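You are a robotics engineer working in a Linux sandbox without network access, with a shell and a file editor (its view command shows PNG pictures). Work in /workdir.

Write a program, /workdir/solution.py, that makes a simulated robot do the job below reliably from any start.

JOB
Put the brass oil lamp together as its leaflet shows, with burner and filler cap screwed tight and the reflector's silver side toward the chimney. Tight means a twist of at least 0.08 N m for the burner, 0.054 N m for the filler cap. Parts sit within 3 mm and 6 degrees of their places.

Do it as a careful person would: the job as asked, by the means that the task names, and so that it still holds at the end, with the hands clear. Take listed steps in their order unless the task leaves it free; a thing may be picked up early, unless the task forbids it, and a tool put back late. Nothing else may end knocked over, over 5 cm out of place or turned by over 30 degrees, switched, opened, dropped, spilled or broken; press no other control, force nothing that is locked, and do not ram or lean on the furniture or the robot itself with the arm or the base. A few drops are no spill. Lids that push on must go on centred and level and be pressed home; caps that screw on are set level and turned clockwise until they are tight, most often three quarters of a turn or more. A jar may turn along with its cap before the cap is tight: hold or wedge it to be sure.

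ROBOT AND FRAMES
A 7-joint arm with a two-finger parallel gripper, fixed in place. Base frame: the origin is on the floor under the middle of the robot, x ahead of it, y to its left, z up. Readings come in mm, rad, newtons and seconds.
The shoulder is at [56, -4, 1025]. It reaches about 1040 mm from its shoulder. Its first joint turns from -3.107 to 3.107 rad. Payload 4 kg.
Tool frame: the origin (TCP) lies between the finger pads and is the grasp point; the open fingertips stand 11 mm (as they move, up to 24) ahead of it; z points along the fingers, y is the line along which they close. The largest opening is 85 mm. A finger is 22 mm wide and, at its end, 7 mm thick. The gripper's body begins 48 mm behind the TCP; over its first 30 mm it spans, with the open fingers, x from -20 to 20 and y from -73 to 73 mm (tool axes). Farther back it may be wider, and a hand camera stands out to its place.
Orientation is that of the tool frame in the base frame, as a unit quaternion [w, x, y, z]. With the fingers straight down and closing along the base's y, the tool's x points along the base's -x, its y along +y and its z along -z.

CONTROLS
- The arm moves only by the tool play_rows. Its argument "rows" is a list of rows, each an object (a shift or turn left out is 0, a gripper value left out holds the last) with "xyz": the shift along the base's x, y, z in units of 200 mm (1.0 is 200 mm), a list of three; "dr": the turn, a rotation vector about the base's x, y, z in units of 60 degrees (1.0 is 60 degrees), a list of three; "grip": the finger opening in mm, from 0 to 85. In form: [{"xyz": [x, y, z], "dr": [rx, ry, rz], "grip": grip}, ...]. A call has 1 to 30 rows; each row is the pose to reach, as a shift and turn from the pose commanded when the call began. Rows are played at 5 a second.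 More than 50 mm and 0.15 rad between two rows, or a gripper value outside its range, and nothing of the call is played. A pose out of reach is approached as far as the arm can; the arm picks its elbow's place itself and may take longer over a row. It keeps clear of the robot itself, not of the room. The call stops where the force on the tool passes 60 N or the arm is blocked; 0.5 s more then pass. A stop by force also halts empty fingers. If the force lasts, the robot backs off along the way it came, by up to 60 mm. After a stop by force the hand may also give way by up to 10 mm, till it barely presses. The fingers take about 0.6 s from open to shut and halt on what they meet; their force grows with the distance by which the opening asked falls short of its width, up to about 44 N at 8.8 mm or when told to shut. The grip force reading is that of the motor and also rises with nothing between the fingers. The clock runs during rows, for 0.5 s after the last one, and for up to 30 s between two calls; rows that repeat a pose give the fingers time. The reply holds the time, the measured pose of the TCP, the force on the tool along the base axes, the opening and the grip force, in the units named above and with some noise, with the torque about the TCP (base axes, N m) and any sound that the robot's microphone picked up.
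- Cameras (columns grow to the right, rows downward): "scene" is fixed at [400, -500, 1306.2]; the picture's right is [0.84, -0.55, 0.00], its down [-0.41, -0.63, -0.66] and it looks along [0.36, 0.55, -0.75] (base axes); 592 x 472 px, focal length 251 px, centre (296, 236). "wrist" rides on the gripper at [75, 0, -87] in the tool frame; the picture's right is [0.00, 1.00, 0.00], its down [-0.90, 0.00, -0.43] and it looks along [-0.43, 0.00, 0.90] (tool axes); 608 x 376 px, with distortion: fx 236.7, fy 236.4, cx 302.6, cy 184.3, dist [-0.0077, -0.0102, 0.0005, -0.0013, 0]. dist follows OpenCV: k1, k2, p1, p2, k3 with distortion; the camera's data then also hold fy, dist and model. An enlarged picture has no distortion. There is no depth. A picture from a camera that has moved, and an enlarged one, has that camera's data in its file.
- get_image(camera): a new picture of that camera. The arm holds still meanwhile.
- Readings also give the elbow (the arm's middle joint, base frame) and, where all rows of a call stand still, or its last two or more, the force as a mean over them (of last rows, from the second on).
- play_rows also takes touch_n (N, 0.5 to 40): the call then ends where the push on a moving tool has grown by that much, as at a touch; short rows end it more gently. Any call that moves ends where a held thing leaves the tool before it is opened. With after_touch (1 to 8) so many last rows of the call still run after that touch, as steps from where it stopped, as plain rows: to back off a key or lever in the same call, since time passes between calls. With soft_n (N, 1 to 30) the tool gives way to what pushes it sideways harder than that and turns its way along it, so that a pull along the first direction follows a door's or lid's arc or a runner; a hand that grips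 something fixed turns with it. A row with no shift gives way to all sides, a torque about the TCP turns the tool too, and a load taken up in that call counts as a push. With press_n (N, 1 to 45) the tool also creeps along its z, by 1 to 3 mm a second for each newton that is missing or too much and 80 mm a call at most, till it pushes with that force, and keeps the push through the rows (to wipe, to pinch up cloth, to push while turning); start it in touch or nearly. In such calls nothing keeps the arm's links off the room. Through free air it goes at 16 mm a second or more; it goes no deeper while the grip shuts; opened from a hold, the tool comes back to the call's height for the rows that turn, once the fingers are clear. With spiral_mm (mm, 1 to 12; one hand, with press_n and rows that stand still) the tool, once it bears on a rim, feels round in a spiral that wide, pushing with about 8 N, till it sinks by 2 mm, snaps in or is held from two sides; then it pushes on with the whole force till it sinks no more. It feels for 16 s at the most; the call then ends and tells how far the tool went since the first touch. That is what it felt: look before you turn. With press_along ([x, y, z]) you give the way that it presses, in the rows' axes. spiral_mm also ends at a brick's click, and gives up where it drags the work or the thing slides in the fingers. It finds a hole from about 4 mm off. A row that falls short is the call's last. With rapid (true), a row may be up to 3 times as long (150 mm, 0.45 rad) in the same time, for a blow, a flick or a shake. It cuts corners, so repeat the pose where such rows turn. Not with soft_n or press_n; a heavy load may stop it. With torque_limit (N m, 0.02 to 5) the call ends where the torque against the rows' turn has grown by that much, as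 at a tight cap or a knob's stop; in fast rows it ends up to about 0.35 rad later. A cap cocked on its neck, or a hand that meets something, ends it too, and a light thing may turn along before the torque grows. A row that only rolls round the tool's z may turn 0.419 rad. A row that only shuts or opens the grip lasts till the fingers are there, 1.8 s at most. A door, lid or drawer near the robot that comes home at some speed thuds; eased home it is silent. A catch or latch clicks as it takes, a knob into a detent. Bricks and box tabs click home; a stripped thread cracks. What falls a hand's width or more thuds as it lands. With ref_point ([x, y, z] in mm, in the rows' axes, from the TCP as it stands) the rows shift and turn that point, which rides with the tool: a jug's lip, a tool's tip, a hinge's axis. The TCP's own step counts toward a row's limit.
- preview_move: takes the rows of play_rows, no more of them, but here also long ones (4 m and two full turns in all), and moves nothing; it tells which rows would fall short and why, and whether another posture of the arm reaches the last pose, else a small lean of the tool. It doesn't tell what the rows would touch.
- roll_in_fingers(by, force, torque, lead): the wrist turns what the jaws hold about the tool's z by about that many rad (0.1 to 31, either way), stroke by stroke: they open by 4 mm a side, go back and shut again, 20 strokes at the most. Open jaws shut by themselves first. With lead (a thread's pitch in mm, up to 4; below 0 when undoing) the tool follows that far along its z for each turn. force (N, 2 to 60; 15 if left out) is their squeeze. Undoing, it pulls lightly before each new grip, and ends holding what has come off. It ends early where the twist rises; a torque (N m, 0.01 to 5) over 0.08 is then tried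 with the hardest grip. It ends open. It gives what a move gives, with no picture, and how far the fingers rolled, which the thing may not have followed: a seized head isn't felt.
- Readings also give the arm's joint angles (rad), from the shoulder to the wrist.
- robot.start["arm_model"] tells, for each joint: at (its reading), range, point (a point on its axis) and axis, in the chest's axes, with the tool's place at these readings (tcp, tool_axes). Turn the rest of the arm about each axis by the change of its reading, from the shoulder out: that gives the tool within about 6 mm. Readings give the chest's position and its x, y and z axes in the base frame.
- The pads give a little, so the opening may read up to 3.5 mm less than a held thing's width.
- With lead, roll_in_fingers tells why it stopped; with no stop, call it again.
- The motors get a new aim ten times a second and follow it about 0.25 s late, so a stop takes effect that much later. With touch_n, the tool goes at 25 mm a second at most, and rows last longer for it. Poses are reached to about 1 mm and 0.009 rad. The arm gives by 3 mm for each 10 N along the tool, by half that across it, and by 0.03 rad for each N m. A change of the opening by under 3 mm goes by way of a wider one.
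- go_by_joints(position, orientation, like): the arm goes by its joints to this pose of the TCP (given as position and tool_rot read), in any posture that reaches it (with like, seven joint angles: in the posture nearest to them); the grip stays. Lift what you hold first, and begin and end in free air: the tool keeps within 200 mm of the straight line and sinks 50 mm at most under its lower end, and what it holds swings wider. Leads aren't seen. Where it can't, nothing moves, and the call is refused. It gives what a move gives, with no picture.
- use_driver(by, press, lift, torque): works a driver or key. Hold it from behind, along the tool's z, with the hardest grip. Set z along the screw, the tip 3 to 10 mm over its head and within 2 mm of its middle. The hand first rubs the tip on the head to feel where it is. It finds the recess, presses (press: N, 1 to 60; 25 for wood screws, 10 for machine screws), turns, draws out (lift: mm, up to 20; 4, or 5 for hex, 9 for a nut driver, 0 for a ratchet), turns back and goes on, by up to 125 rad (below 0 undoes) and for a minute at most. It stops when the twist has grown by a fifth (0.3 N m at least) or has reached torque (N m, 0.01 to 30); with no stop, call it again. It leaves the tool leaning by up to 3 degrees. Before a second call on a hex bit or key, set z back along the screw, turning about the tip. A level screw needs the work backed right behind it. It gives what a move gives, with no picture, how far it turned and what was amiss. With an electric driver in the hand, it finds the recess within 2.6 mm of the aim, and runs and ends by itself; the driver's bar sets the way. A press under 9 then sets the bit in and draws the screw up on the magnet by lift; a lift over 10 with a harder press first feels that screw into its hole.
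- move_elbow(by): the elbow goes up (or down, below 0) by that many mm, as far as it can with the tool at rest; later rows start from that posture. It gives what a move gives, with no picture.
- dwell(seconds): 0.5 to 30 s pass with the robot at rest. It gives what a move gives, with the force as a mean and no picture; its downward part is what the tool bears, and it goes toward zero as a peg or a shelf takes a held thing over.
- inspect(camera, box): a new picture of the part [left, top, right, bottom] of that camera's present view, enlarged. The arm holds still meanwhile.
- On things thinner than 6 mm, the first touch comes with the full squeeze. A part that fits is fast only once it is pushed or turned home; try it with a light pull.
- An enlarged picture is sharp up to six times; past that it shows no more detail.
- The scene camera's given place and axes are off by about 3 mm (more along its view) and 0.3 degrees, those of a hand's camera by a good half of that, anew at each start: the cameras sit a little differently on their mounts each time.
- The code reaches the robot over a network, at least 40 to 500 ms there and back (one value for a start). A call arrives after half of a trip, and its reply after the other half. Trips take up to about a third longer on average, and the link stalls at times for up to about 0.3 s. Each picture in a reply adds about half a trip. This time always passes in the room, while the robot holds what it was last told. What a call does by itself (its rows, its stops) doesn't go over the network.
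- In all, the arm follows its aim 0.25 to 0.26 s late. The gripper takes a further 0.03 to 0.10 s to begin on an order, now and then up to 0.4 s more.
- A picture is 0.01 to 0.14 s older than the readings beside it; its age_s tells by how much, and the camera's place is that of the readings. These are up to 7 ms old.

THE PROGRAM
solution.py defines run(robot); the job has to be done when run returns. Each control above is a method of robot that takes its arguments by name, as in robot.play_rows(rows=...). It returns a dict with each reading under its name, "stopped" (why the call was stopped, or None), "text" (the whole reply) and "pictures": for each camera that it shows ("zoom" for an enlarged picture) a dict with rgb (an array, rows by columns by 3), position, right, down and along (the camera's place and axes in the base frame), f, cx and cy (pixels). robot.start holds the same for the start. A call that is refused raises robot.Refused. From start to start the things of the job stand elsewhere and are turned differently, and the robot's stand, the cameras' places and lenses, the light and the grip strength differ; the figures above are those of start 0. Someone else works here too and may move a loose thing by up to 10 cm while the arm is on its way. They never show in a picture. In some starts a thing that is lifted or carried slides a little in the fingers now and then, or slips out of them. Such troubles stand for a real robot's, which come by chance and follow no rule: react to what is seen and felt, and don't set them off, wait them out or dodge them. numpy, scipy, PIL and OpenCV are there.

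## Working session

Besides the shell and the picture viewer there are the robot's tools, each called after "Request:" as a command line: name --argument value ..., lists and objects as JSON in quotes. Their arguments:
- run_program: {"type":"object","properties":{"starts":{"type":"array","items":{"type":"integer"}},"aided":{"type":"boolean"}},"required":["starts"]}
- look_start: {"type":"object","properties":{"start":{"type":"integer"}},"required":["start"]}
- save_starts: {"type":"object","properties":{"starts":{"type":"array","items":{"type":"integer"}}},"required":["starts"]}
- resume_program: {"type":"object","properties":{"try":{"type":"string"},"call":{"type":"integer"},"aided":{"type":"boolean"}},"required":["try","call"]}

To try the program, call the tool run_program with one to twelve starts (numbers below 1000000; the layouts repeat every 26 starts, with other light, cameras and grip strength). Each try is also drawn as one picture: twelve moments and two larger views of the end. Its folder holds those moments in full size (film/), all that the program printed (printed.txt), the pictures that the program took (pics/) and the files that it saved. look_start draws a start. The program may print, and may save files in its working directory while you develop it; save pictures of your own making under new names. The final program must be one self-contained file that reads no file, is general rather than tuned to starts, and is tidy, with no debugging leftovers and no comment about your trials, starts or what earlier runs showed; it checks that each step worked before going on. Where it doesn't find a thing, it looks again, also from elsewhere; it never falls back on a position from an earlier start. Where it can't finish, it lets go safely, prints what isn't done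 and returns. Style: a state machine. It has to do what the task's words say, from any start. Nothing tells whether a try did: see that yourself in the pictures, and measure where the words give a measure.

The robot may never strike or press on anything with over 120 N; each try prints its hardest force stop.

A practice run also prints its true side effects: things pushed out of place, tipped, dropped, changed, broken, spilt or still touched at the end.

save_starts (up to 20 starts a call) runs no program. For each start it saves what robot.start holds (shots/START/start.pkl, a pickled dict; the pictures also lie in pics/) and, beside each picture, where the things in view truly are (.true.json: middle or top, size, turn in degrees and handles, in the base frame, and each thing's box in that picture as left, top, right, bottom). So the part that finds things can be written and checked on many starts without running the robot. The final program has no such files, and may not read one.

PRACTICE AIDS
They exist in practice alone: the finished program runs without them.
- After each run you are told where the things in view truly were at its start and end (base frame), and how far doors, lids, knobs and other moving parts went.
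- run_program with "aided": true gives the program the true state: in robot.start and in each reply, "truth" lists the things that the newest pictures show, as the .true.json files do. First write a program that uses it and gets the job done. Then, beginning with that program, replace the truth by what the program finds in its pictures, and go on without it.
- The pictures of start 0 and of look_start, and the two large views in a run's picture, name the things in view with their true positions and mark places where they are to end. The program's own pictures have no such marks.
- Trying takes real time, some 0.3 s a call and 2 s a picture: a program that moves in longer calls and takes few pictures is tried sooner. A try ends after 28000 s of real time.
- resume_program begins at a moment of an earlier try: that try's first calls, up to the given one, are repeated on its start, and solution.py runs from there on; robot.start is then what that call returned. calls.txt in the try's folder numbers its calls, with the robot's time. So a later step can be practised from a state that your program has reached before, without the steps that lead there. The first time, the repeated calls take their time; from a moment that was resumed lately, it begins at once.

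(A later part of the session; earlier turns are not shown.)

```bash
cd /workdir; cat src/p4_sight.py src/p5_find.py
```

```text
# ----------------------------------------------------------------------------- shapes as a camera sees them

def unit(vectors):
    return vectors / np.maximum(np.linalg.norm(vectors, axis=-1, keepdims=True), 1e-9)


def marks(length, spacing):
    """Evenly spread fractions of a line."""
    count = max(1, int(round(length / spacing)))
    return (np.arange(count) + 0.5) / count


class Lathe:
    """A turned shape: its outer (radius, height) from the foot up, and the circles that show as rims."""

    def __init__(self, profile, rims=(), frame=np.eye(4)):
        self.profile, self.rims, self.frame = np.array(profile, float), list(rims), frame

    def edges(self, eye, spacing):
        """Points on the rims and on the outline seen from `eye`, with the edge's direction there."""
        steps = np.diff(np.vstack([[0, self.profile[0, 1]], self.profile, [0, self.profile[-1, 1]]]), axis=0)
        facing = unit(np.c_[steps[:, 1], -steps[:, 0]])
        away, bearing = np.hypot(*eye[:2]), np.arctan2(eye[1], eye[0])
        points, tangents = [], []
        corners = [tuple(corner) for corner in self.profile]
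        for k, (radius, z) in enumerate(corners + [rim for rim in self.rims if rim not in corners]):
            angles = 2 * np.pi * marks(2 * np.pi * radius, spacing)
            angles = angles[np.abs(np.sin(angles - bearing)) * away < 0.93 * np.hypot(away, eye[2] - z)]
            if (radius, z) not in self.rims:
                below, above = facing[k:k + 2] @ [away * np.cos(angles - bearing) - radius, 0 * angles + eye[2] - z]
                angles = angles[below * above < 0]
            points.append(np.c_[radius * np.cos(angles), radius * np.sin(angles), 0 * angles + z])
            tangents.append(np.c_[-np.sin(angles), np.cos(angles), 0 * angles])
        for (radius, z), step, (outward, upward) in zip(self.profile, steps[1:-1], facing[1:-1]):
            cosine = (radius * outward - upward * (eye[2] - z)) / max(outward * away, 1e-9)
            for angle in bearing + np.arccos(cosine) * np.array([-1, 1]) if abs(cosine) < 1 else ():
                line = step[0] * toward(angle) + step[1] * UP
                along = marks(np.linalg.norm(np.cross(line, unit(eye - z * UP))), spacing)[:, None]
                points.append(radius * toward(angle) + z * UP + along * line)
                tangents.append(line + 0 * along)
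        return np.vstack(points), np.vstack(tangents)

    def contains(self, points):
        radius = np.interp(points[..., 2], self.profile[:, 1], self.profile[:, 0], left=0, right=0)
        return (np.hypot(points[..., 0], points[..., 1]) < radius - 0.3) & (points[..., 2] < self.profile[-1, 1] - 0.2)


class Slab:
    """A box, or with no height a rectangle drawn on a face."""

    def __init__(self, frame, half):
        self.frame, self.half = frame, half

    def edges(self, eye, spacing):
        points, tangents = [], []
        for axis in np.flatnonzero(self.half):
            line = np.eye(3)[axis]
            along = (2 * marks(2 * self.half[axis], spacing)[:, None] - 1) * (self.half[axis] - 0.4)
            for signs in {tuple(np.insert(pair, axis, 0) * (self.half > 0)) for pair in itertools.product((-1, 1), (-1, 1))}:
                if not self.half[2] or (signs * eye > self.half).any():
                    points.append(signs * self.half + along * line)
                    tangents.append(line + 0 * along)
        return np.vstack(points), np.vstack(tangents)

    def contains(self, points):
        return (np.abs(points) < self.half - 0.3).all(-1)


def ring(radius, height, at=(0, 0, 0)):
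    return Lathe([(radius, height)], [(radius, height)], pose(at))


SHAPES = {
    "base": [Lathe([(57, 0), (57, 5.4), (51.6, 11), (59.7, 17.3), (59.7, 44.1), (59.15, 46), (54, 50), (45, 53.5),
                    (30, 56), (16.1, 57.5), (16.1, 65.5)], [(12.25, 65.5)]),
             ring(6.1, 64.4, FILLER), Slab(*brick(21.4, 11.8, 54, 74, SOCKET)), Slab(*brick(13.2, 3.8, 74, 74, SOCKET))],
    "cap": [Lathe([(12.25, 0), (12.25, 12.4), (10.9, 15.1)], [(10.9, 15.1)])],
    "burner": [Lathe([(12, 0), (12, 9), (16, 9.01), (16, 12), (20, 17), (20, 22), (27, 26.7), (27, 44)],
                     [(27, 44), (25.5, 44), (9.05, 45), (6.85, 45)])],
    "wick": [Lathe([(4.6, 0), (5.55, 1), (5.55, 30.2), (5.3, 30.21), (5.3, 46), (4.5, 47.1)], [(5.4, 30.2), (4.5, 47.1)])],
    "dome": [Lathe([(18.55, 0), (18.55, 21.1), (16.95, 27), (13.25, 32), (9.4, 34)], [(7.75, 33.3), (9.4, 34)])],
    "chimney": [Lathe([(22.7, 0), (22.7, 16), (26.4, 28), (28.2, 40), (28, 52), (25.3, 66), (21.8, 82), (18.9, 98),
                       (18.15, 125), (17.95, 165.4)], [(16.4, 165.4)])],
    "reflector": [Lathe([(6, 1.4), (20, 2.4), (32, 4.8), (42, 6.6), (42, 7.75)], [(42, 6.6), (42, 7.75)],
                        pose([0, 0, 75.4], rot(x=np.pi / 2))),
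                  Slab(*brick(16.7, 2.65, 17, 76.3)), Slab(*brick(12, 2.65, 0, 17))],
    "block": [Slab(*brick(80, 180, 0, 22))],
}


def shapes_at(name, frame):
    shapes = [copy.copy(shape) for shape in SHAPES[name]]
    for shape in shapes:
        shape.frame = frame @ shape.frame
    return shapes


def outline(shapes, frame, eye, spacing):
    """The visible edge points of a thing, each with the direction across both the edge and the line of sight."""
    points, tangents = [], []
    for shape in shapes:
        own = frame @ shape.frame
        found, along = shape.edges(apply(inv(own), eye), spacing)
        points.append(apply(own, found))
        tangents.append(along @ own[:3, :3].T)
    points, tangents = np.vstack(points), np.vstack(tangents)
    sight = unit(eye - points)
    rays = points[:, None] + sight[:, None] * np.geomspace(1, 120, 40)[:, None]
    hidden = np.any([shape.contains(apply(inv(frame @ shape.frame), rays)).any(1) for shape in shapes], 0)
    return points[~hidden], unit(np.cross(tangents, sight))[~hidden]


def screened(points, eye, solids):
    """Which points lie behind one of the solids."""
    hidden, sight = np.zeros(len(points), bool), unit(eye - points)
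    for frame, half in solids:
        size = np.linalg.norm(half)
        nearest = ((frame[:3, 3] - points) * sight).sum(1)
        near = np.flatnonzero(~hidden & (np.linalg.norm(points + nearest[:, None] * sight - frame[:3, 3], axis=1) < size))
        if len(near):
            lengths = np.maximum(nearest[near, None] + np.linspace(-size, size, 30), 2)
            hidden[near] = (distance_to(frame, half, points[near, None] + lengths[..., None] * sight[near, None]) < 0).any(1)
    return hidden


# ----------------------------------------------------------------------------- pictures

FAINT_EDGE = 0.008


class Picture:
    """An undistorted picture from the hand's camera, with the solids that were in the way."""

    def __init__(self, data, tool, mount, screens=()):
        self.tool, self.mount, self.screens = tool, mount, list(screens)
        self.f, self.centre = float(data["f"]), np.array([data["cx"], data["cy"]], float)
        raw = np.asarray(data["rgb"], np.float32)
        self.size = np.array(raw.shape[1::-1])
        self.rgb, self.tone = (cv2.GaussianBlur(layers, (0, 0), 0.8) for layers in (raw, np.log(raw + 20)))
        self.fields = {}

    @property
    def camera(self):
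        return self.tool @ self.mount

    @property
    def eye(self):
        return self.camera[:3, 3]

    def past(self, solids):
        """The same picture, with more solids in the way."""
        other = copy.copy(self)
        other.screens = self.screens + list(solids)
        return other

    def project(self, points):
        """Pixels (whole numbers at their middles) and depths."""
        local = apply(inv(self.camera), points)
        depth = np.maximum(local[..., 2], 1e-3)
        return self.f * local[..., :2] / depth[..., None] + self.centre - 0.5, depth

    def shows(self, pixels, border=2):
        return ((pixels > border) & (pixels < self.size - 1 - border)).all(-1)

    def colours(self, points):
        pixels, _ = self.project(points)
        seen = self.shows(pixels)
        columns, rows = np.round(pixels[seen]).astype(int).T
        return self.rgb[rows, columns], seen

    def edges_of(self, shapes, frame, spacing):
        points, normals = outline(shapes, frame, self.eye, spacing)
        free = ~screened(points, self.eye, self.screens)
        return points[free], normals[free]

    def field(self, blur):
        """Edge directions as doubled angles: length 1 on a clean edge, near 0 on grain or plain ground."""
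        octave = int(np.clip(np.round(2 * np.log2(blur)), 0, 8))
        if octave not in self.fields:
            blur = 2 ** (octave / 2)
            tone = cv2.GaussianBlur(self.tone, (0, 0), 0.6 * blur)
            slope = (cv2.Sobel(tone, -1, 1, 0) + 1j * cv2.Sobel(tone, -1, 0, 1)) * blur / 8
            doubled = (slope ** 2).sum(-1) / ((np.abs(slope) ** 2).sum(-1) + FAINT_EDGE ** 2)
            self.fields[octave] = doubled.astype(np.complex64)
        return self.fields[octave]

    def edge_offsets(self, pixels, across, reach):
        """Distance in pixels to the best edge across each point, and that edge's strength."""
        steps = np.arange(-np.ceil(reach) - 1, np.ceil(reach) + 1.1, 0.5)
        along = across[:, ::-1] * [1, -1]
        strip = 0
        for aside in (-2, 0, 2):
            grid = ((pixels + aside * along)[:, None] + steps[:, None] * across[:, None]).astype(np.float32)
            strip = strip + cv2.remap(self.tone, grid[..., 0], grid[..., 1], cv2.INTER_CUBIC, borderMode=cv2.BORDER_REPLICATE) / 3
        slope, steps = np.linalg.norm(strip[:, 2:] - strip[:, :-2], axis=-1), steps[1:-1]
        before, middle, after = slope[:, :-2], slope[:, 1:-1], slope[:, 2:]
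        merit = np.where((middle >= before) & (middle > after), middle, 0) * np.exp(-(steps[1:-1] / reach) ** 2)
        best = np.arange(len(pixels)), merit.argmax(1)
        bend = np.minimum(before[best] - 2 * middle[best] + after[best], -1e-9)
        offsets = steps[1:-1][best[1]] + np.clip(0.25 * (before[best] - after[best]) / bend, -0.5, 0.5)
        return offsets, np.where(merit[best] > 0, middle[best], 0)


def agreement(shapes, frame, shifts, pictures, tolerance, spacing):
    """How well the pictures show a thing's edges (0 to 1) at each shift of its pose."""
    total, count, most = np.zeros(len(shifts)), np.zeros(len(shifts)), 1
    for picture in pictures:
        middle, depth = picture.project(frame[:3, 3])
        if not picture.shows(middle, -picture.f * (np.abs(shifts).max() + 90) / depth) or depth < 30:
            continue
        points, normals = picture.edges_of(shapes, frame, spacing)
        turn = picture.camera[:3, :3].astype(np.float32)
        local, moves = (points - picture.eye).astype(np.float32) @ turn, shifts.astype(np.float32) @ turn
        scale = picture.f / np.maximum(local[:, 2] + moves[:, 2:], 1)
        columns, rows = ((local[:, k] + moves[:, k:k + 1]) * scale + np.float32(picture.centre[k]) for k in (0, 1))
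        seen = (columns > 2) & (columns < picture.size[0] - 2) & (rows > 2) & (rows < picture.size[1] - 2)
        index = np.where(seen, rows.astype(np.int32) * picture.size[0] + columns.astype(np.int32), 0)
        across = normals @ turn
        wanted = np.exp(-2j * np.arctan2(across[:, 1], across[:, 0])).astype(np.complex64)
        total += ((picture.field(tolerance * picture.f / depth).take(index) * seen) @ wanted).real
        count += seen.sum(1)
        most = max(most, len(points))
    return total / (np.maximum(count, 0.7 * most) + 0.15 * most)


def residuals(shapes, frame, picture, reach, spacing):
    """Edge points with their normals, pixels per mm, offsets (pixels) and weights."""
    points, normals = picture.edges_of(shapes, frame, spacing)
    pixels, depth = picture.project(points)
    seen = picture.shows(pixels, 4)
    if seen.sum() < 5:
        return None
    points, normals, pixels, depth = points[seen], normals[seen], pixels[seen], depth[seen]
    across = (normals @ picture.camera[:3, :3])[:, :2]
    gain = picture.f / depth / np.linalg.norm(across, axis=1)
    window = max(2.0, reach * np.median(gain))
    offsets, strength = picture.edge_offsets(pixels, unit(across), window)
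    weights = strength ** 2 / (strength ** 2 + (2 * FAINT_EDGE) ** 2) / (1 + (offsets / (0.3 * window)) ** 2) ** 2
    return points, normals, gain, offsets, weights


def turned(frame, turn, about=(0, 0, 0)):
    """A pose turned by a rotation vector about one of its own points."""
    pivot = apply(frame, about)
    return pose(pivot, rot(*turn)) @ shifted(frame, -pivot)


def moved(frame, twist, axes=np.eye(3), about=(0, 0, 0)):
    """A pose after a small shift and turn, both given in `axes`."""
    return shifted(turned(frame, axes @ twist[3:], about), axes @ twist[:3])


def fit(shapes, frame, pictures, slack, axes=np.eye(3), spacing=1.5, reach=2.5, about=(0, 0, 0), mount_slack=(0,) * 6):
    """Draws a pose onto the edges in the pictures, as far as the slack of each shift and turn allows.

    With some mount_slack, the place of the camera on its mount is corrected along with it.
    """
    slack, gone = np.r_[slack, mount_slack], np.zeros(12)
    for window in reach * np.array([1, 1, 0.7, 0.5, 0.35, 0.25, 0.25]):
        matrix, vector = np.eye(12), -gone
        for picture in pictures:
            found = residuals(shapes, frame, picture, window, spacing)
            if found:
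                points, normals, gain, offsets, weights = found
                turn = picture.camera[:3, :3]
                rows = np.c_[normals @ axes, np.cross(points - apply(frame, about), normals) @ axes,
                             -normals @ turn, -np.cross(points - picture.eye, normals) @ turn] * gain[:, None] * slack
                matrix += rows.T @ (rows * weights[:, None])
                vector += rows.T @ (weights * offsets)
        step = np.linalg.solve(matrix, vector)
        gone += step
        frame = moved(frame, (step * slack)[:6], axes, about)
        if any(mount_slack):
            pictures[0].mount[:] = pictures[0].mount @ moved(np.eye(4), (step * slack)[6:])
    return frame


# ----------------------------------------------------------------------------- finding things

SPACING = {"base": 4.0, "block": 6.0, "cap": 1.5, "burner": 2.5, "wick": 1.2, "dome": 1.8, "reflector": 3.0, "chimney": 4.0}

# The likeness at which a thing is taken as found, and that at which no other way of resting is tried.
LIKELY = {"base": 0.5, "block": 0.5, "cap": 0.52, "burner": 0.46, "wick": 0.45, "dome": 0.42, "reflector": 0.45, "chimney": 0.4}
SURE = {"base": 0.5, "block": 0.5, "cap": 0.66, "burner": 0.74, "wick": 0.55, "dome": 0.5, "reflector": 0.5, "chimney": 0.47}

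# The tilts at which a thing can rest on the table: standing, and on its side.
STANDING = ("base", "block", "cap", "burner", "dome", "chimney")
LYING = {"cap": 90 * DEG, "burner": 60.7 * DEG, "wick": 90 * DEG, "dome": 90 * DEG, "chimney": 95.2 * DEG}


def grid(reach, step, axes=((1, 0, 0), (0, 1, 0))):
    line = np.arange(-round(reach / step), round(reach / step) + 1) * step
    return np.array(list(itertools.product(line, repeat=len(axes)))) @ np.array(axes, float)


def middle_of(name):
    return (PART_POINTS[name].min(0) + PART_POINTS[name].max(0)) / 2


def best_match(shapes, frames, shifts, pictures, tolerance, spacing, doubts=0.0):
    scores = np.array([agreement(shapes, frame, shifts, pictures, tolerance, spacing) for frame in frames])
    scores -= np.reshape(doubts, (-1, 1))
    which, shift = np.unravel_index(scores.argmax(), scores.shape)
    return shifted(frames[which], shifts[shift])


def is_brass(tint):
    return tint[..., 1] - tint[..., 2] > 0.55


def is_dark_wood(tint):
    return (tint[..., 0] - tint[..., 1] > 0.12) & (tint[..., 1] < -0.25) & ~is_brass(tint)


def is_grey(tint):
    return np.ptp(tint, axis=-1) < 0.3


def is_green(tint):
    return (tint[..., 1] - tint[..., 0] > 0.04) & (tint[..., 1] < -0.3)


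def is_table(tint):
    return (np.abs(np.diff(tint)) < [0.07, 0.14]).all(-1) & (np.abs(tint[..., 1] + 0.15) < 0.45)


COLOUR = {"base": is_brass, "cap": is_brass, "burner": is_brass, "block": is_dark_wood, "dome": is_grey, "chimney": is_grey}


def tint_of(rgb, ground):
    """Colours as logarithms, relative to the table's."""
    return np.log((rgb + 4) / (ground + 4))


def share(test, points, pictures, ground):
    """The share of the points in view whose colour passes a test."""
    passed = np.concatenate([test(tint_of(picture.colours(points[~screened(points, picture.eye, picture.screens)])[0], ground))
                             for picture in pictures])
    return passed.mean() if len(passed) else 0.0


def sides_agree(frame, pictures, ground):
    """The share of the reflector's disc that looks green from behind and not green from the front."""
    disc, shares = apply(frame, DISC_MIDDLE + grid(21, 7, [(1, 0, 0), (0, 0, 1)])), []
    for picture in pictures:
        behind = unit(picture.eye - disc.mean(0)) @ frame[:3, 1]
        if abs(behind) > 0.12 and picture.shows(picture.project(disc)[0]).all():
            green = share(is_green, disc, [picture], ground)
            shares.append(green if behind > 0 else 1 - green)
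    return np.mean(shares) if shares else 1.0


def edge_likeness(name, shapes, frame, pictures):
    return agreement(shapes, frame, np.zeros((1, 3)), pictures, 0.6, SPACING[name] / 2)[0]


def likeness(name, shapes, frame, pictures, ground):
    """How well edges and colour bear out a pose, from 0 to 1."""
    score = edge_likeness(name, shapes, frame, pictures)
    if name in COLOUR:
        inner = middle_of(name) + 0.7 * (PART_POINTS[name] - middle_of(name))
        score *= min(1.0, share(COLOUR[name], apply(frame, inner), pictures, ground) / 0.6)
    if name == "reflector":
        score *= min(1.0, sides_agree(frame, pictures, ground) / 0.6)
    return score


def refine(name, shapes, frame, pictures, reach, swing=8 * DEG):
    """The pose of a resting thing, from a guess that is up to `reach` and `swing` off."""
    symmetric = name in ROUND and abs(frame[2, 2]) > 0.98
    yaws = [0] if symmetric else np.linspace(-swing, swing, 2 * int(np.ceil(swing / (3 * DEG))) + 1)
    step = max(1.0, reach / 12)
    frames = [turned(frame, yaw * UP, middle_of(name)) for yaw in yaws]
    frame = best_match(shapes, frames, grid(reach, step), pictures, step, SPACING[name], 0.2 * np.abs(yaws))
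    lying = abs(frame[2, 2]) < 0.98
    slack = [2, 2, 0.2 * lying, 0.02 * (name == "reflector"), 0.02 * lying, 0 if symmetric else 0.05]
    return fit(shapes, frame, pictures, slack, rot(z=yaw_of(frame)), SPACING[name] / 2, 1.5 * step)


def refine_propped(name, frame, pictures):
    """The pose of a round part that leans on something, from a rough guess."""
    shapes, middle = SHAPES[name], middle_of(name)
    frames = [turned(frame, frame[:3, :3] @ turn, middle) for turn in grid(8 * DEG, 4 * DEG)]
    frame = best_match(shapes, frames, grid(4, 1.4, np.eye(3)), pictures, 1.0, SPACING[name])
    frame = fit(shapes, frame, pictures, [2, 2, 2, 0.05, 0.05, 0], frame[:3, :3], SPACING[name] / 2, 2.0, middle)
    return pose(frame[:3, 3], rot(z=np.arctan2(frame[1, 2], frame[0, 2])) @ rot(y=tilt_of(frame)))


def resting(name, tilt, yaw, table):
    """The pose of a thing that rests on the table at some tilt."""
    lowest = min(z * np.cos(tilt) - radius * np.sin(tilt) for radius, z in SHAPES[name][0].profile) if tilt else 0
    return pose([0, 0, table - lowest], rot(z=yaw) @ rot(y=tilt))


def of_its_colour(name, points, pictures, ground):
    """Which points have the thing's colour in a fair part of the pictures that show them."""
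    passed, shown = np.zeros((2, len(points)))
    spread = 32 if name == "base" else 5
    for picture, aside in itertools.product(pictures, grid(spread, spread) if name in COLOUR else ()):
        colours, seen = picture.colours(points + aside)
        passed[seen] += COLOUR[name](tint_of(colours, ground))
        shown += seen
    return passed >= 0.35 * shown


def hunt(name, rests, places, pictures, ground):
    """Yields likely poses of a thing, the best first: one of `rests`, moved to one of the places."""
    middles = np.c_[places, np.full(len(places), np.mean([apply(rest, middle_of(name))[2] for rest in rests]))]
    places = places[of_its_colour(name, middles, pictures, ground)]
    patches, patch_of = np.unique(np.round(places / 100) * 100, axis=0, return_inverse=True)
    scores = np.zeros((len(rests), len(places)))
    rests = [shifted(rest, apply(rest, middle_of(name)) * [-1, -1, 0]) for rest in rests]
    for (k, patch), (j, rest) in itertools.product(enumerate(patches), enumerate(rests)):
        chosen = patch_of.ravel() == k
        shifts = np.pad(places[chosen] - patch, ((0, 0), (0, 1)))
        scores[j, chosen] = agreement(SHAPES[name][:1], shifted(rest, [*patch, 0]), shifts, pictures, 2.0, 1.5 * SPACING[name])
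    best = scores.max(0)
    while len(best) and best.max() > 0.15:
        k = best.argmax()
        yield shifted(rests[scores[:, k].argmax()], [*places[k], 0])
        best[np.linalg.norm(places - places[k], axis=1) < 10] = 0


class TableMap:
    """The table from above: its colour, its outline, what covers it besides the lamp's parts, and what borders it."""

    LOW, HIGH, CELL = np.array([300.0, -640.0]), np.array([920.0, 380.0]), 3.0
    CLUTTER_HEIGHT = 26.0
    LEAFLET_HEIGHT, LEAFLET_LEAN = 270.0, 27 * DEG
    COUNTER = span_box(245, 1200, 33, 1000, 0, 295)  # from the table's near left corner
    COVERS = {"base": 30, "block": 15, "burner": 5, "cap": 3}

    def __init__(self, pictures, height):
        lines = [np.arange(low, high, self.CELL) for low, high in zip(self.LOW, self.HIGH)]
        self.points = np.stack(np.meshgrid(*lines, [height], indexing="ij"), -1)[:, :, 0]
        layers = [picture.colours(self.points) for picture in pictures]
        samples = np.vstack([colours for colours, _ in layers])[::17]
        trials = samples[::len(samples) // 60]
        like = max((np.abs(tint_of(samples, trial)).max(1) < 0.1 for trial in trials), key=np.sum)
        self.colour = np.median(samples[like], 0)
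        votes = np.zeros(self.points.shape[:2])
        for colours, seen in layers:
            votes[seen] += is_table(tint_of(colours, self.colour))
        self.bare = votes > 0.25 * sum(seen for _, seen in layers)
        patches, _ = ndimage.label(ndimage.binary_opening(self.bare, iterations=6))
        self.open = patches == np.bincount(patches[patches > 0], minlength=2).argmax()
        self.top = np.zeros(self.bare.shape, np.uint8)
        corners = cv2.boxPoints(cv2.minAreaRect(np.argwhere(self.open)[:, ::-1].astype(np.int32)))
        cv2.fillConvexPoly(self.top, corners.astype(np.int32), 1)
        before_leaflet = np.maximum.accumulate(self.open[::-1], axis=0)[::-1]
        self.top &= ndimage.grey_closing(before_leaflet, size=(1, 45))
        self.room = np.full(self.bare.shape, 100.0)
        self.mark_borders()

    def mark_borders(self):
        """The leaflet rises from where the open table ends, and a counter stands off its left side."""
        x, y = (np.ma.array(self.points[..., axis], mask=self.top == 0) for axis in (0, 1))
        self.far_edge = ndimage.minimum_filter1d(x.max(0).filled(np.inf), 15) - 15
        self.counter = shifted(self.COUNTER[0], [x.min(), np.percentile(y.max(1).compressed(), 25), 0]), self.COUNTER[1]

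    def cells(self, points):
        cells = np.round((points[..., :2] - self.LOW) / self.CELL).astype(int)
        return tuple(np.clip(cells, 0, np.array(self.bare.shape) - 1).T)

    def holds(self, points):
        return self.top[self.cells(points)].mean() > 0.7

    def places(self, name, around=None):
        """Where a thing's middle may be: near a given place, or wherever enough of the table is covered."""
        if around is not None:
            return self.points[(self.top > 0) & (np.linalg.norm((self.points - around)[..., :2], axis=-1) < 135), :2]
        covered = ndimage.distance_transform_edt(~self.open) * self.CELL
        return self.points[(self.top > 0) & (covered >= self.COVERS.get(name, 0)), :2]

    def free_spots(self, solids, near):
        """A few roomy places on the table, well inside its edge and not far from a given place."""
        spots, inside = self.points[::10, ::10].reshape(-1, 3), ndimage.distance_transform_edt(np.pad(self.top, 1))[1:-1, 1:-1]
        room = np.min([distance_to(frame, half, spots + 20 * UP) for frame, half in solids]
                      + [self.room[self.cells(spots)], inside[self.cells(spots)] * self.CELL - 20], 0)
        merit = np.minimum(room, 90) - 0.1 * np.linalg.norm(spots - near, axis=1) - 0.2 * np.abs(np.hypot(*spots[:, :2].T) - 580)
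        return spots[np.argsort(-merit)[:12]]

    def mark_clutter(self, solids):
        covered = (self.top > 0) & ~self.bare
        for height, (frame, half) in itertools.product((5, 25), solids):
            covered[covered] = distance_to(frame, half, self.points[covered] + height * UP) > 9
        covered = ndimage.binary_opening(covered, iterations=4)
        if covered.any():
            self.room = ndimage.distance_transform_edt(~ndimage.binary_dilation(covered)) * self.CELL

    def distance(self, cloud):
        """Least distance to the clutter and the borders from points whose heights count from the table."""
        cells, height = self.cells(cloud), cloud[:, 2]
        clutter = np.hypot(self.room[cells], np.maximum(height - self.CLUTTER_HEIGHT, 0))
        leaflet = (self.far_edge[cells[1]] - cloud[:, 0]) * np.cos(self.LEAFLET_LEAN) + height * np.sin(self.LEAFLET_LEAN)
        return min(clutter.min(), np.maximum(leaflet, height - self.LEAFLET_HEIGHT).min(), distance_to(*self.counter, cloud).min())
```

```bash
cd /workdir; cat src/p6_eyes.py src/p7_grasp.py
```

```text
def camera_pose(data):
    return pose(data["position"], Rotation.from_matrix(np.c_[data["right"], data["down"], data["along"]]).as_matrix())


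class Eyes:
    """Takes pictures and keeps the world up to date from them."""

    def __init__(self, robot, arm, world):
        self.robot, self.arm, self.world = robot, arm, world
        wrist, scene = (robot.start["pictures"][camera] for camera in ("wrist", "scene"))
        self.lenses = {"wrist": Picture(wrist, arm.tool, inv(arm.tool) @ camera_pose(wrist)),
                       "scene": Picture(scene, np.eye(4), camera_pose(scene))}

    def snap(self, points, pad=1.2, camera="wrist"):
        """An enlarged picture of the part of the view that holds these points."""
        lens, hand = self.lenses[camera], finger_solids(self.arm.gap)
        if camera == "wrist":
            lens.tool = self.arm.tool
        else:
            hand += HAND_BODY
        whole = lens.size / 2
        pixels = np.clip(lens.project(points)[0], 0, 2 * whole)
        half = whole * np.clip((np.ptp(pixels, axis=0) / whole).max() * pad / 2, 1 / 6, 1)
        middle = np.clip((pixels.min(0) + pixels.max(0)) / 2, half, 2 * whole - half)
        reply = self.robot.inspect(camera=camera, box=np.r_[middle - half, middle + half].tolist())
        return Picture(reply["pictures"]["zoom"], lens.tool, lens.mount, [(self.arm.tool @ own, size) for own, size in hand])

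    def snap_at(self, *names, pad=1.2):
        return self.snap(np.vstack([apply(self.world.poses[name], PART_POINTS[name]) for name in names]), pad)

    def snap_held(self):
        """The held part from both cameras, with room for it to have slid; the base in view places the fixed one."""
        base, shapes = self.world.poses["base"], self.shapes("base")
        points = apply(self.world.poses[self.arm.held], PART_POINTS[self.arm.held])
        near = self.snap(np.vstack([points, points - 25 * UP]), 1.25)
        far = self.snap(np.vstack([points, apply(base, PART_POINTS["base"])]), 1.25, "scene")
        views = self.views("base", [far])
        seen = best_match(shapes, [base], grid(12, 1, far.mount[:3, :2].T), views, 1.0, 3.0)
        far.mount[:3, 3] -= (seen - base)[:3, 3]
        fit(shapes, base, views, [0] * 6, spacing=2.0, mount_slack=[1, 1, 2, 0, 0, 0])
        return [near, far] if edge_likeness("base", shapes, base, views) > 0.3 else [near]

    def snap_around(self, place, depth, width):
        return self.snap(np.array([[place[0] + x, place[1] + y, self.world.table]
                                   for x in (-depth, depth) for y in (-width, width)]), 1.0)

    def shapes(self, name):
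        """A thing's shapes; the base comes with what is screwed tight on it."""
        riders = [part for part in THREADED if name == "base" and part in self.world.on_lamp]
        return SHAPES[name] + [shape for part in riders for shape in shapes_at(part, self.world.on_lamp[part])]

    def views(self, name, pictures):
        """The pictures with every opaque thing but this one marked as being in the way."""
        own = [part for part in THREADED if name == "base" and part in self.world.on_lamp]
        solids = self.world.solids(without=(name, "chimney", *own))
        return [picture.past(solids) for picture in pictures]

    def rate(self, name, frame, pictures):
        return likeness(name, self.shapes(name), frame, self.views(name, pictures), self.world.map.colour)

    def check(self, name, pictures, reach=8.0):
        """Refines a thing's pose if the pictures show it about where it was; tells whether they do."""
        frame = refine(name, self.shapes(name), self.world.poses[name], self.views(name, pictures), reach)
        found = self.rate(name, frame, pictures) > LIKELY[name]
        if found:
            self.world.put(name, frame)
        return found

    def calibrate(self, pictures):
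        """Corrects the camera's place on its mount from views of the base, and the table's height if it is far off."""
        frame, views = self.world.poses["base"], self.views("base", pictures)
        for reach, heave in ((8.0, 9), (4.0, 9), (4.0, 0), (1.5, 0)):
            if not heave and abs(frame[2, 3] - self.world.table) < 6:
                frame = shifted(frame, (self.world.table - frame[2, 3]) * UP)
            frame = fit(SHAPES["base"], frame, views, [3, 3, heave, 0, 0, 0.05], spacing=2.0, reach=reach,
                        mount_slack=[2, 2, 3, 0.004, 0.004, 0.004])
        self.world.table = frame[2, 3]
        return frame

    def sight_held(self, pictures, taken):
        """Measures where the held part is in the fingers, given where it was when taken; returns its likeness.

        A slide or a swing must show clearly to be believed.
        """
        name, tool = self.arm.held, self.arm.tool
        shapes, views, spacing = SHAPES[name], self.views(name, pictures), SPACING[name] / 2
        axes, pads = rot(z=heading_of(tool)), apply(tool, [0, 0, tips_ahead(self.arm.gap) - 8])
        still, drops = tool @ taken, np.outer(np.arange(0, 36), -UP)
        swings, rock = name not in ("cap", "dome"), 0.03 * (name in ("wick", "reflector", "chimney"))

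        def swung(*degrees):
            return [turned(still, angle * swings * DEG * axes[:, 1], apply(inv(still), pads)) for angle in degrees]

        trials = [(0, [still], drops[:1]), (0.02, [still], drops[3:]),
                  (0.1, swung(*range(-12, 13, 3)), grid(22, 1, axes.T[::2]) - 12 * UP)]
        trials += [(0.03 + 0.004 * abs(angle), swung(angle - 1, angle, angle + 1), drops) for angle in range(-12, 13, 3) if swings]
        best = -np.inf
        for doubt, frames, shifts in trials:
            frame = best_match(shapes, frames, shifts, views, 0.8, spacing)
            slack = [1, 1, 2 * bool(doubt), rock, 0.02 * swings, 0.03 * (name not in ROUND)]
            for reach in (3.0, 2.0):
                frame = fit(shapes, frame, views, slack, axes, spacing, reach, apply(inv(frame), pads))
            rating = edge_likeness(name, shapes, frame, views) - doubt
            if rating > best:
                best, self.arm.in_hand = rating, inv(tool) @ frame
        self.world.put(name, tool @ self.arm.in_hand)
        return best

    def off_seat(self, name, pictures):
        """The pose, relative to its seat, of a part that the pictures show on or just above it; or None."""
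        if not self.check("base", pictures, reach=12.0):
            return None
        base = fit(self.shapes("base"), self.world.poses["base"], self.views("base", pictures), [1, 1, 2, 0, 0, 0.02], spacing=2.0)
        shapes, views, spacing = SHAPES[name], self.views(name, pictures), SPACING[name] / 2
        seat = base @ pose(SEAT[name])
        leans = np.arange(-4, 5, 2) * DEG if name == "reflector" else [0]
        shifts = np.vstack([grid(3, 1) + height * UP for height in np.arange(-1, RIM[name] + 4)])
        frame = best_match(shapes, [seat @ pose(turn=rot(x=lean)) for lean in leans], shifts, views, 0.8, 2 * spacing)
        rock = 0.03 * (name in ("reflector", "chimney"))
        frame = fit(shapes, frame, views, [1, 1, 2, rock, rock, 0.03 * (name not in ROUND)], spacing=spacing, reach=1.5)
        return inv(seat) @ frame if self.rate(name, frame, pictures) > LIKELY[name] else None

    # Searching

    def free_guesses(self, name, rests, places, pictures, sunk=False):
        """The few best poses on the table top that no other thing takes up."""
        free = (frame for frame in hunt(name, rests, places, pictures, self.world.map.colour)
                if self.world.map.holds(apply(frame, PART_POINTS[name]))
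                and self.world.clearance([frame], PART_POINTS[name], (name, "block") if sunk else (name,)) > -4)
        guesses = list(itertools.islice(free, 3 if name in ("base", "block") else 6))
        if name != "base":
            return guesses
        spins = [pose(turn=rot(z=yaw)) for yaw in np.arange(0, 360, 4) * DEG]
        return [best_match(self.shapes(name), [frame @ spin for spin in spins], grid(2, 1), pictures, 1.5, 3.0) for frame in guesses]

    def guesses(self, name, places, pictures, fallen):
        """Batches of poses that a thing may have, the usual ones first, each with the doubt that it deserves."""
        def refined(frames):
            return [refine(name, self.shapes(name), frame, pictures, 4) for frame in frames]

        def on_table(tilts, yaws):
            rests = [resting(name, tilt, yaw, self.world.table) for tilt in tilts for yaw in yaws]
            return refined(self.free_guesses(name, rests, places, pictures))

        ways = [np.eye(4), pose(turn=rot(z=np.pi))]
        if name in IN_BLOCK and "block" in self.world.poses:
            yield 0.0, refined(self.world.poses["block"] @ way @ pose(IN_BLOCK[name]) @ facing
                               for way in ways for facing in ways[:1 if name in ROUND else 2])
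        if name in STANDING:
            yield 0.0, on_table([0], np.arange(0, 180, 6) * DEG if name == "block" else [0])
        if name in LYING:
            yield 0.03, on_table([LYING[name]], np.arange(0, 360, 12) * DEG)
        if fallen and name in ROUND:
            yield 0.03, on_table([np.pi], [0])
            rests = [shifted(resting(name, tilt, yaw, self.world.table), lift * UP)
                     for tilt in np.arange(0, 181, 15) * DEG for yaw in 2 * np.pi * marks(np.sin(tilt), 1 / 24)
                     for lift in (2, 9, 16, 23)]
            yield 0.07, [refine_propped(name, frame, pictures) for frame in self.free_guesses(name, rests, places, pictures, True)]

    def find(self, name, pictures, around=None, fallen=False):
        """Looks for a thing anywhere on the table, or around a place; tells whether it was found."""
        if name == "base":
            for part in self.world.on_lamp:
                self.world.poses.pop(part, None)
        best, rating = None, LIKELY[name]
        for doubt, batch in self.guesses(name, self.world.map.places(name, around), self.views(name, pictures), fallen):
            for frame in batch:
                score = self.rate(name, frame, pictures) - doubt
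                if score > rating:
                    best, rating = frame, score
            if rating > SURE[name] + 0.1 * fallen:
                break
        if best is not None:
            self.world.put(name, best)
        return best is not None

    def take_stock(self, pictures, fallen=None):
        """Maps the table and finds every thing that isn't on the lamp yet; one of them may lie in any way."""
        self.world.map = TableMap(pictures, self.world.table)
        self.world.poses = {}
        for name in ("base", "block", "reflector", "burner", "cap", "wick", "chimney", "dome"):
            if name not in self.world.on_lamp:
                self.find(name, pictures, fallen=name == fallen)
        self.world.map.mark_clutter(self.world.solids())


# ----------------------------------------------------------------------------- choosing grasps

Grasp = namedtuple("Grasp", "heading lean")
ALL_ROUND = np.arange(0, 360, 15) * DEG
LEANS = np.array([0, 8, -8, 16, -16, 24, -24, 32, -32, 45, -45]) * DEG
STROKE_END = 2.4


def stands_round(name, frame):
    return name != "reflector" and abs(frame[2, 2]) > np.cos(12 * DEG)


def headings_for(name, frame):
    return ALL_ROUND if stands_round(name, frame) else (0.0, np.pi)


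def pitch_in(tool, frame):
    """The angle from a part's axis to the fingers, about the line along which they close."""
    axis = frame[:3, 2] @ tool[:3, :3]
    return np.arctan2(axis[0], -axis[2])


def grasp_pose(name, frame, grasp, table):
    """The tool's pose for a grasp; unless the part stands and is round, the heading counts from its own."""
    heading = grasp.heading
    if name == "reflector":
        frame = pose(frame[:3, 3], rot(z=yaw_of(frame)))
    if not stands_round(name, frame):
        heading += yaw_of(frame) if name == "reflector" else np.arctan2(frame[1, 2], frame[0, 2])
    pitch = pitch_in(hand_pose((0, 0, 0), heading, grasp.lean), frame)
    point = grip_point(name, 5 * abs(np.sin(pitch))) if frame[2, 2] > -0.5 else 2 * middle_of(name) - 5 * UP
    tips = hand_pose(apply(frame, point), heading, grasp.lean)
    tool = tips @ pose([np.clip(pitch / (2.5 * DEG), -6, 6), 0, -tips_ahead(GRIP[name].width)])
    return shifted(tool, max(0.0, table + 2 - lowest_tip(tool, GRIP[name].width)) * UP)


def lowest_tip(tool, opening):
    return apply(tool, [(x, 0, tips_ahead(opening)) for x in (-11, 11)])[:, 2].min()


def backed_off(tool, name, frame):
    """The tool drawn back along its fingers until they are above a part."""
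    top = apply(frame, PART_POINTS[name])[:, 2].max()
    return tool @ pose([0, 0, max(0.0, top + 6 - lowest_tip(tool, GRIP[name].loose)) / tool[2, 2]])


def above_rim(tool, name, more=0.0):
    return shifted(tool, (RIM[name] + (18 if name == "reflector" else 6) + more) * UP)


def clamped(name, in_hand):
    """A part's pose in the tool frame once the flat pads have centred and straightened it."""
    axis, side = unit(in_hand[:3, 2] * [1, 0, 1]), np.array([0.0, np.copysign(1, in_hand[1, 1]), 0.0])
    turn = np.c_[np.cross(side, axis), side, axis]
    return pose(apply(in_hand, grip_point(name)) * [1, 0, 1] - turn @ grip_point(name), turn)


class Planner:
    """Chooses among grasps and hand poses by reach, clearance and the camera's view."""

    def __init__(self, arm, world):
        self.arm, self.world, self.reach = arm, world, arm.reach

    def reaches(self, *tools):
        return all(self.reach.allows(tool) for tool in tools)

    def in_view(self, tool, name, without=()):
        points = apply(self.world.poses[name], PART_POINTS[name][::3])
        screens = self.world.solids((name, "chimney", *without))
        return 1 - screened(points, apply(tool, CAMERA_IN_TOOL), screens).mean()

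    def roominess(self, tools, cloud, without):
        """The clearance as a merit of up to 14, or None if it is too small."""
        if self.world.clearance(tools, cloud, without) < 1.5:
            return None
        return min(14.0, self.world.clearance(tools, cloud, without, clutter=True))

    def grasp(self, name, for_good=True):
        """The best way to take a part from where it rests, to fit it or else only to turn it; or None."""
        frame, grip, options = self.world.poses[name], GRIP[name], []
        for grasp in itertools.starmap(Grasp, itertools.product(headings_for(name, frame), LEANS)):
            tool = grasp_pose(name, frame, grasp, self.world.table)
            above, pitch = backed_off(tool, name, frame), abs(pitch_in(tool, frame))
            if (pitch < 52 * DEG or not for_good) and self.reaches(tool, above, shifted(tool, 28 * UP)):
                slant = (max(pitch, abs(grasp.lean)) if for_good else 4 * pitch) / DEG
                cost = 0.3 * slant + 4 * (slant > 5) + 0.7 * abs(self.arm.coordinates(tool)[3])
                options.append((cost, grasp, tool, above))
        cloud, best, merit = hand_points(grip.wide, grip.width + 3), None, -np.inf
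        for cost, grasp, tool, above in sorted(options, key=lambda option: option[:2]):
            if 24 - cost < merit:
                break
            room = self.roominess([tool, pose((tool + above)[:3, 3] / 2, tool[:3, :3]), above], cloud, (name,) * (name != "base"))
            if room is None or apply(tool, BODY_POINTS)[:, 2].min() < self.world.table + 8:
                continue
            score = room + 10 * min(self.in_view(view, name) for view in (tool, shifted(above, 40 * UP))) - cost
            if score > merit and (name in self.world.lamp() or not for_good or self.spins(name, clamped(name, inv(tool) @ frame))):
                best, merit = grasp, score
        return best

    def seated(self, name, in_hand, spin):
        return self.world.seat(name) @ pose(turn=rot(z=spin)) @ inv(in_hand)

    def spins(self, name, in_hand):
        """The turns about its axis with which the arm can bring a held part to its seat and leave it."""
        if abs(pitch_in(np.eye(4), in_hand)) > 55 * DEG:
            return []
        goals = {spin: self.seated(name, in_hand, spin) for spin in (ALL_ROUND if name in ROUND else [0.0])}
        return [spin for spin, goal in goals.items()
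                if self.reaches(goal, above_rim(goal, name), backed_off(goal, name, self.world.seat(name)))]

    def best_spin(self, name, in_hand):
        cloud, best, merit = hand_points(GRIP[name].loose), None, -np.inf
        below = (name, "base", "burner", "wick", "dome")
        for spin in self.spins(name, in_hand):
            goal = self.seated(name, in_hand, spin)
            room = self.roominess([goal, above_rim(goal, name)], cloud, below)
            if room is None:
                continue
            if name == "cap":
                room += 3 * min(self.world.clearance([goal], cloud, (name,)), 2.0)
            roll = self.arm.coordinates(goal)[3] - STROKE_END * (name in THREADED and abs(lean_of(goal)) < 2 * DEG)
            score = room + 10 * self.in_view(above_rim(goal, name, 30), "base", below + THREADED) - abs(roll)
            if score > merit:
                best, merit = spin, score
        return best

    def lookout(self, name, goal):
        """A pose above the seat from which the camera sees the held part beside the lamp."""
        back = shifted(above_rim(goal, name, 30), -(24 + 0.38 * GRIP[name].tips) * toward(heading_of(goal)))
        back = self.arm.within_reach(back)
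        if self.world.clearance([back], self.arm.points(), (name,), clutter=True) > 12:
            return back
        for more in (30, 45, 60, 80):
            over = self.arm.within_reach(above_rim(goal, name, more))
            if self.world.clearance([over], self.arm.points(), (name,)) > 5:
                break
        return over

    def set_down_pose(self, name, in_hand, origin):
        """The tool's pose to set a held part down: where it stood, or as upright as can be on a free spot."""
        if tilt_of(origin) < 5 * DEG:
            return origin @ inv(in_hand)
        pitch, cloud = pitch_in(np.eye(4), in_hand), hand_points(GRIP[name].loose)
        leans = sorted(np.arange(-35, 56, 5) * DEG, key=lambda lean: abs(abs(pitch - lean) - (name not in STANDING) * np.pi / 2))
        for lean, spot in itertools.product(leans, self.world.map.free_spots(self.world.solids((name,)), origin[:3, 3])):
            for roll in np.array([90, -90, 60, -60, 120, -120, 30, -30, 0]) * DEG:
                tool = hand_pose((0, 0, 0), self.reach.bearing(spot) + roll, lean)
                points = apply(tool @ in_hand, PART_POINTS[name])
                tool = shifted(tool, spot - [*points.mean(0)[:2], points[:, 2].min()])
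                if apply(tool, BODY_POINTS)[:, 2].min() < self.world.table + 8:
                    break
                if (self.reaches(tool, shifted(tool, 60 * UP))
                        and self.world.clearance([tool], np.vstack([cloud, apply(in_hand, PART_POINTS[name])]), (name,), clutter=True) > 12):
                    return tool
        return origin @ inv(in_hand)

    def stroke_grasp(self, name):
        """An upright grasp of a threaded part on the lamp, with the wrist wound back."""
        frame, cloud = self.world.poses[name], hand_points(GRIP[name].loose)
        grasps = [Grasp(self.reach.bearing(frame[:3, 3]) + roll, 0.0) for roll in STROKE_END - np.arange(0, 1.5, 0.2)]
        rooms = [self.world.clearance([grasp_pose(name, frame, grasp, self.world.table)], cloud, (name,)) for grasp in grasps]
        return grasps[int(np.argmax(np.minimum(rooms, 3.0)))]

    def vantage(self, name, roll, lean, height):
        """A free pose for looking down at a thing, the fingers pointing at its top from some height."""
        points = apply(self.world.poses[name], PART_POINTS[name])
        top = np.r_[points.mean(0)[:2], points[:, 2].max()]
        for more in range(0, 160, 20):
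            tool = hand_pose(top, self.reach.bearing(top) + roll, lean)
            tool = self.arm.within_reach(tool @ pose([0, 0, (height + more) / tool[2, 2]]))
            if self.world.clearance([tool], self.arm.points(), clutter=True) > 20:
                break
        return tool

    def can_fit(self, name, base):
        """Whether the arm can put a part on the lamp with its base at this pose."""
        seat = base @ pose(SEAT[name])
        leans = LEANS[:6] if name in ROUND and name not in THREADED else [0.0]
        tools = (grasp_pose(name, seat, Grasp(heading, lean), self.world.table)
                 for lean in leans for heading in headings_for(name, seat))
        return any(self.reaches(above_rim(tool, name, 3), backed_off(tool, name, shifted(seat, 2 * UP))) for tool in tools)

    def pull(self, parts):
        """A short free shift of the lamp that brings these parts' seats into reach, or None."""
        base = self.world.poses["base"]
        inward = self.reach.bearing(base[:3, 3]) + np.pi
        for length, aside in itertools.product(range(2, 160, 2), np.array([0, 20, -20, 40, -40, 60, -60]) * DEG):
            if all(self.can_fit(part, shifted(base, length * toward(inward + aside))) for part in parts):
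                shift = (length + np.clip(42 - length, 4, 12)) * toward(inward + aside)
                way = [shifted(base, part * shift) for part in (0.5, 1.0)]
                if self.world.clearance(way, PART_POINTS["base"], self.world.lamp(), clutter=True) > 2:
                    return shift
        return None
```

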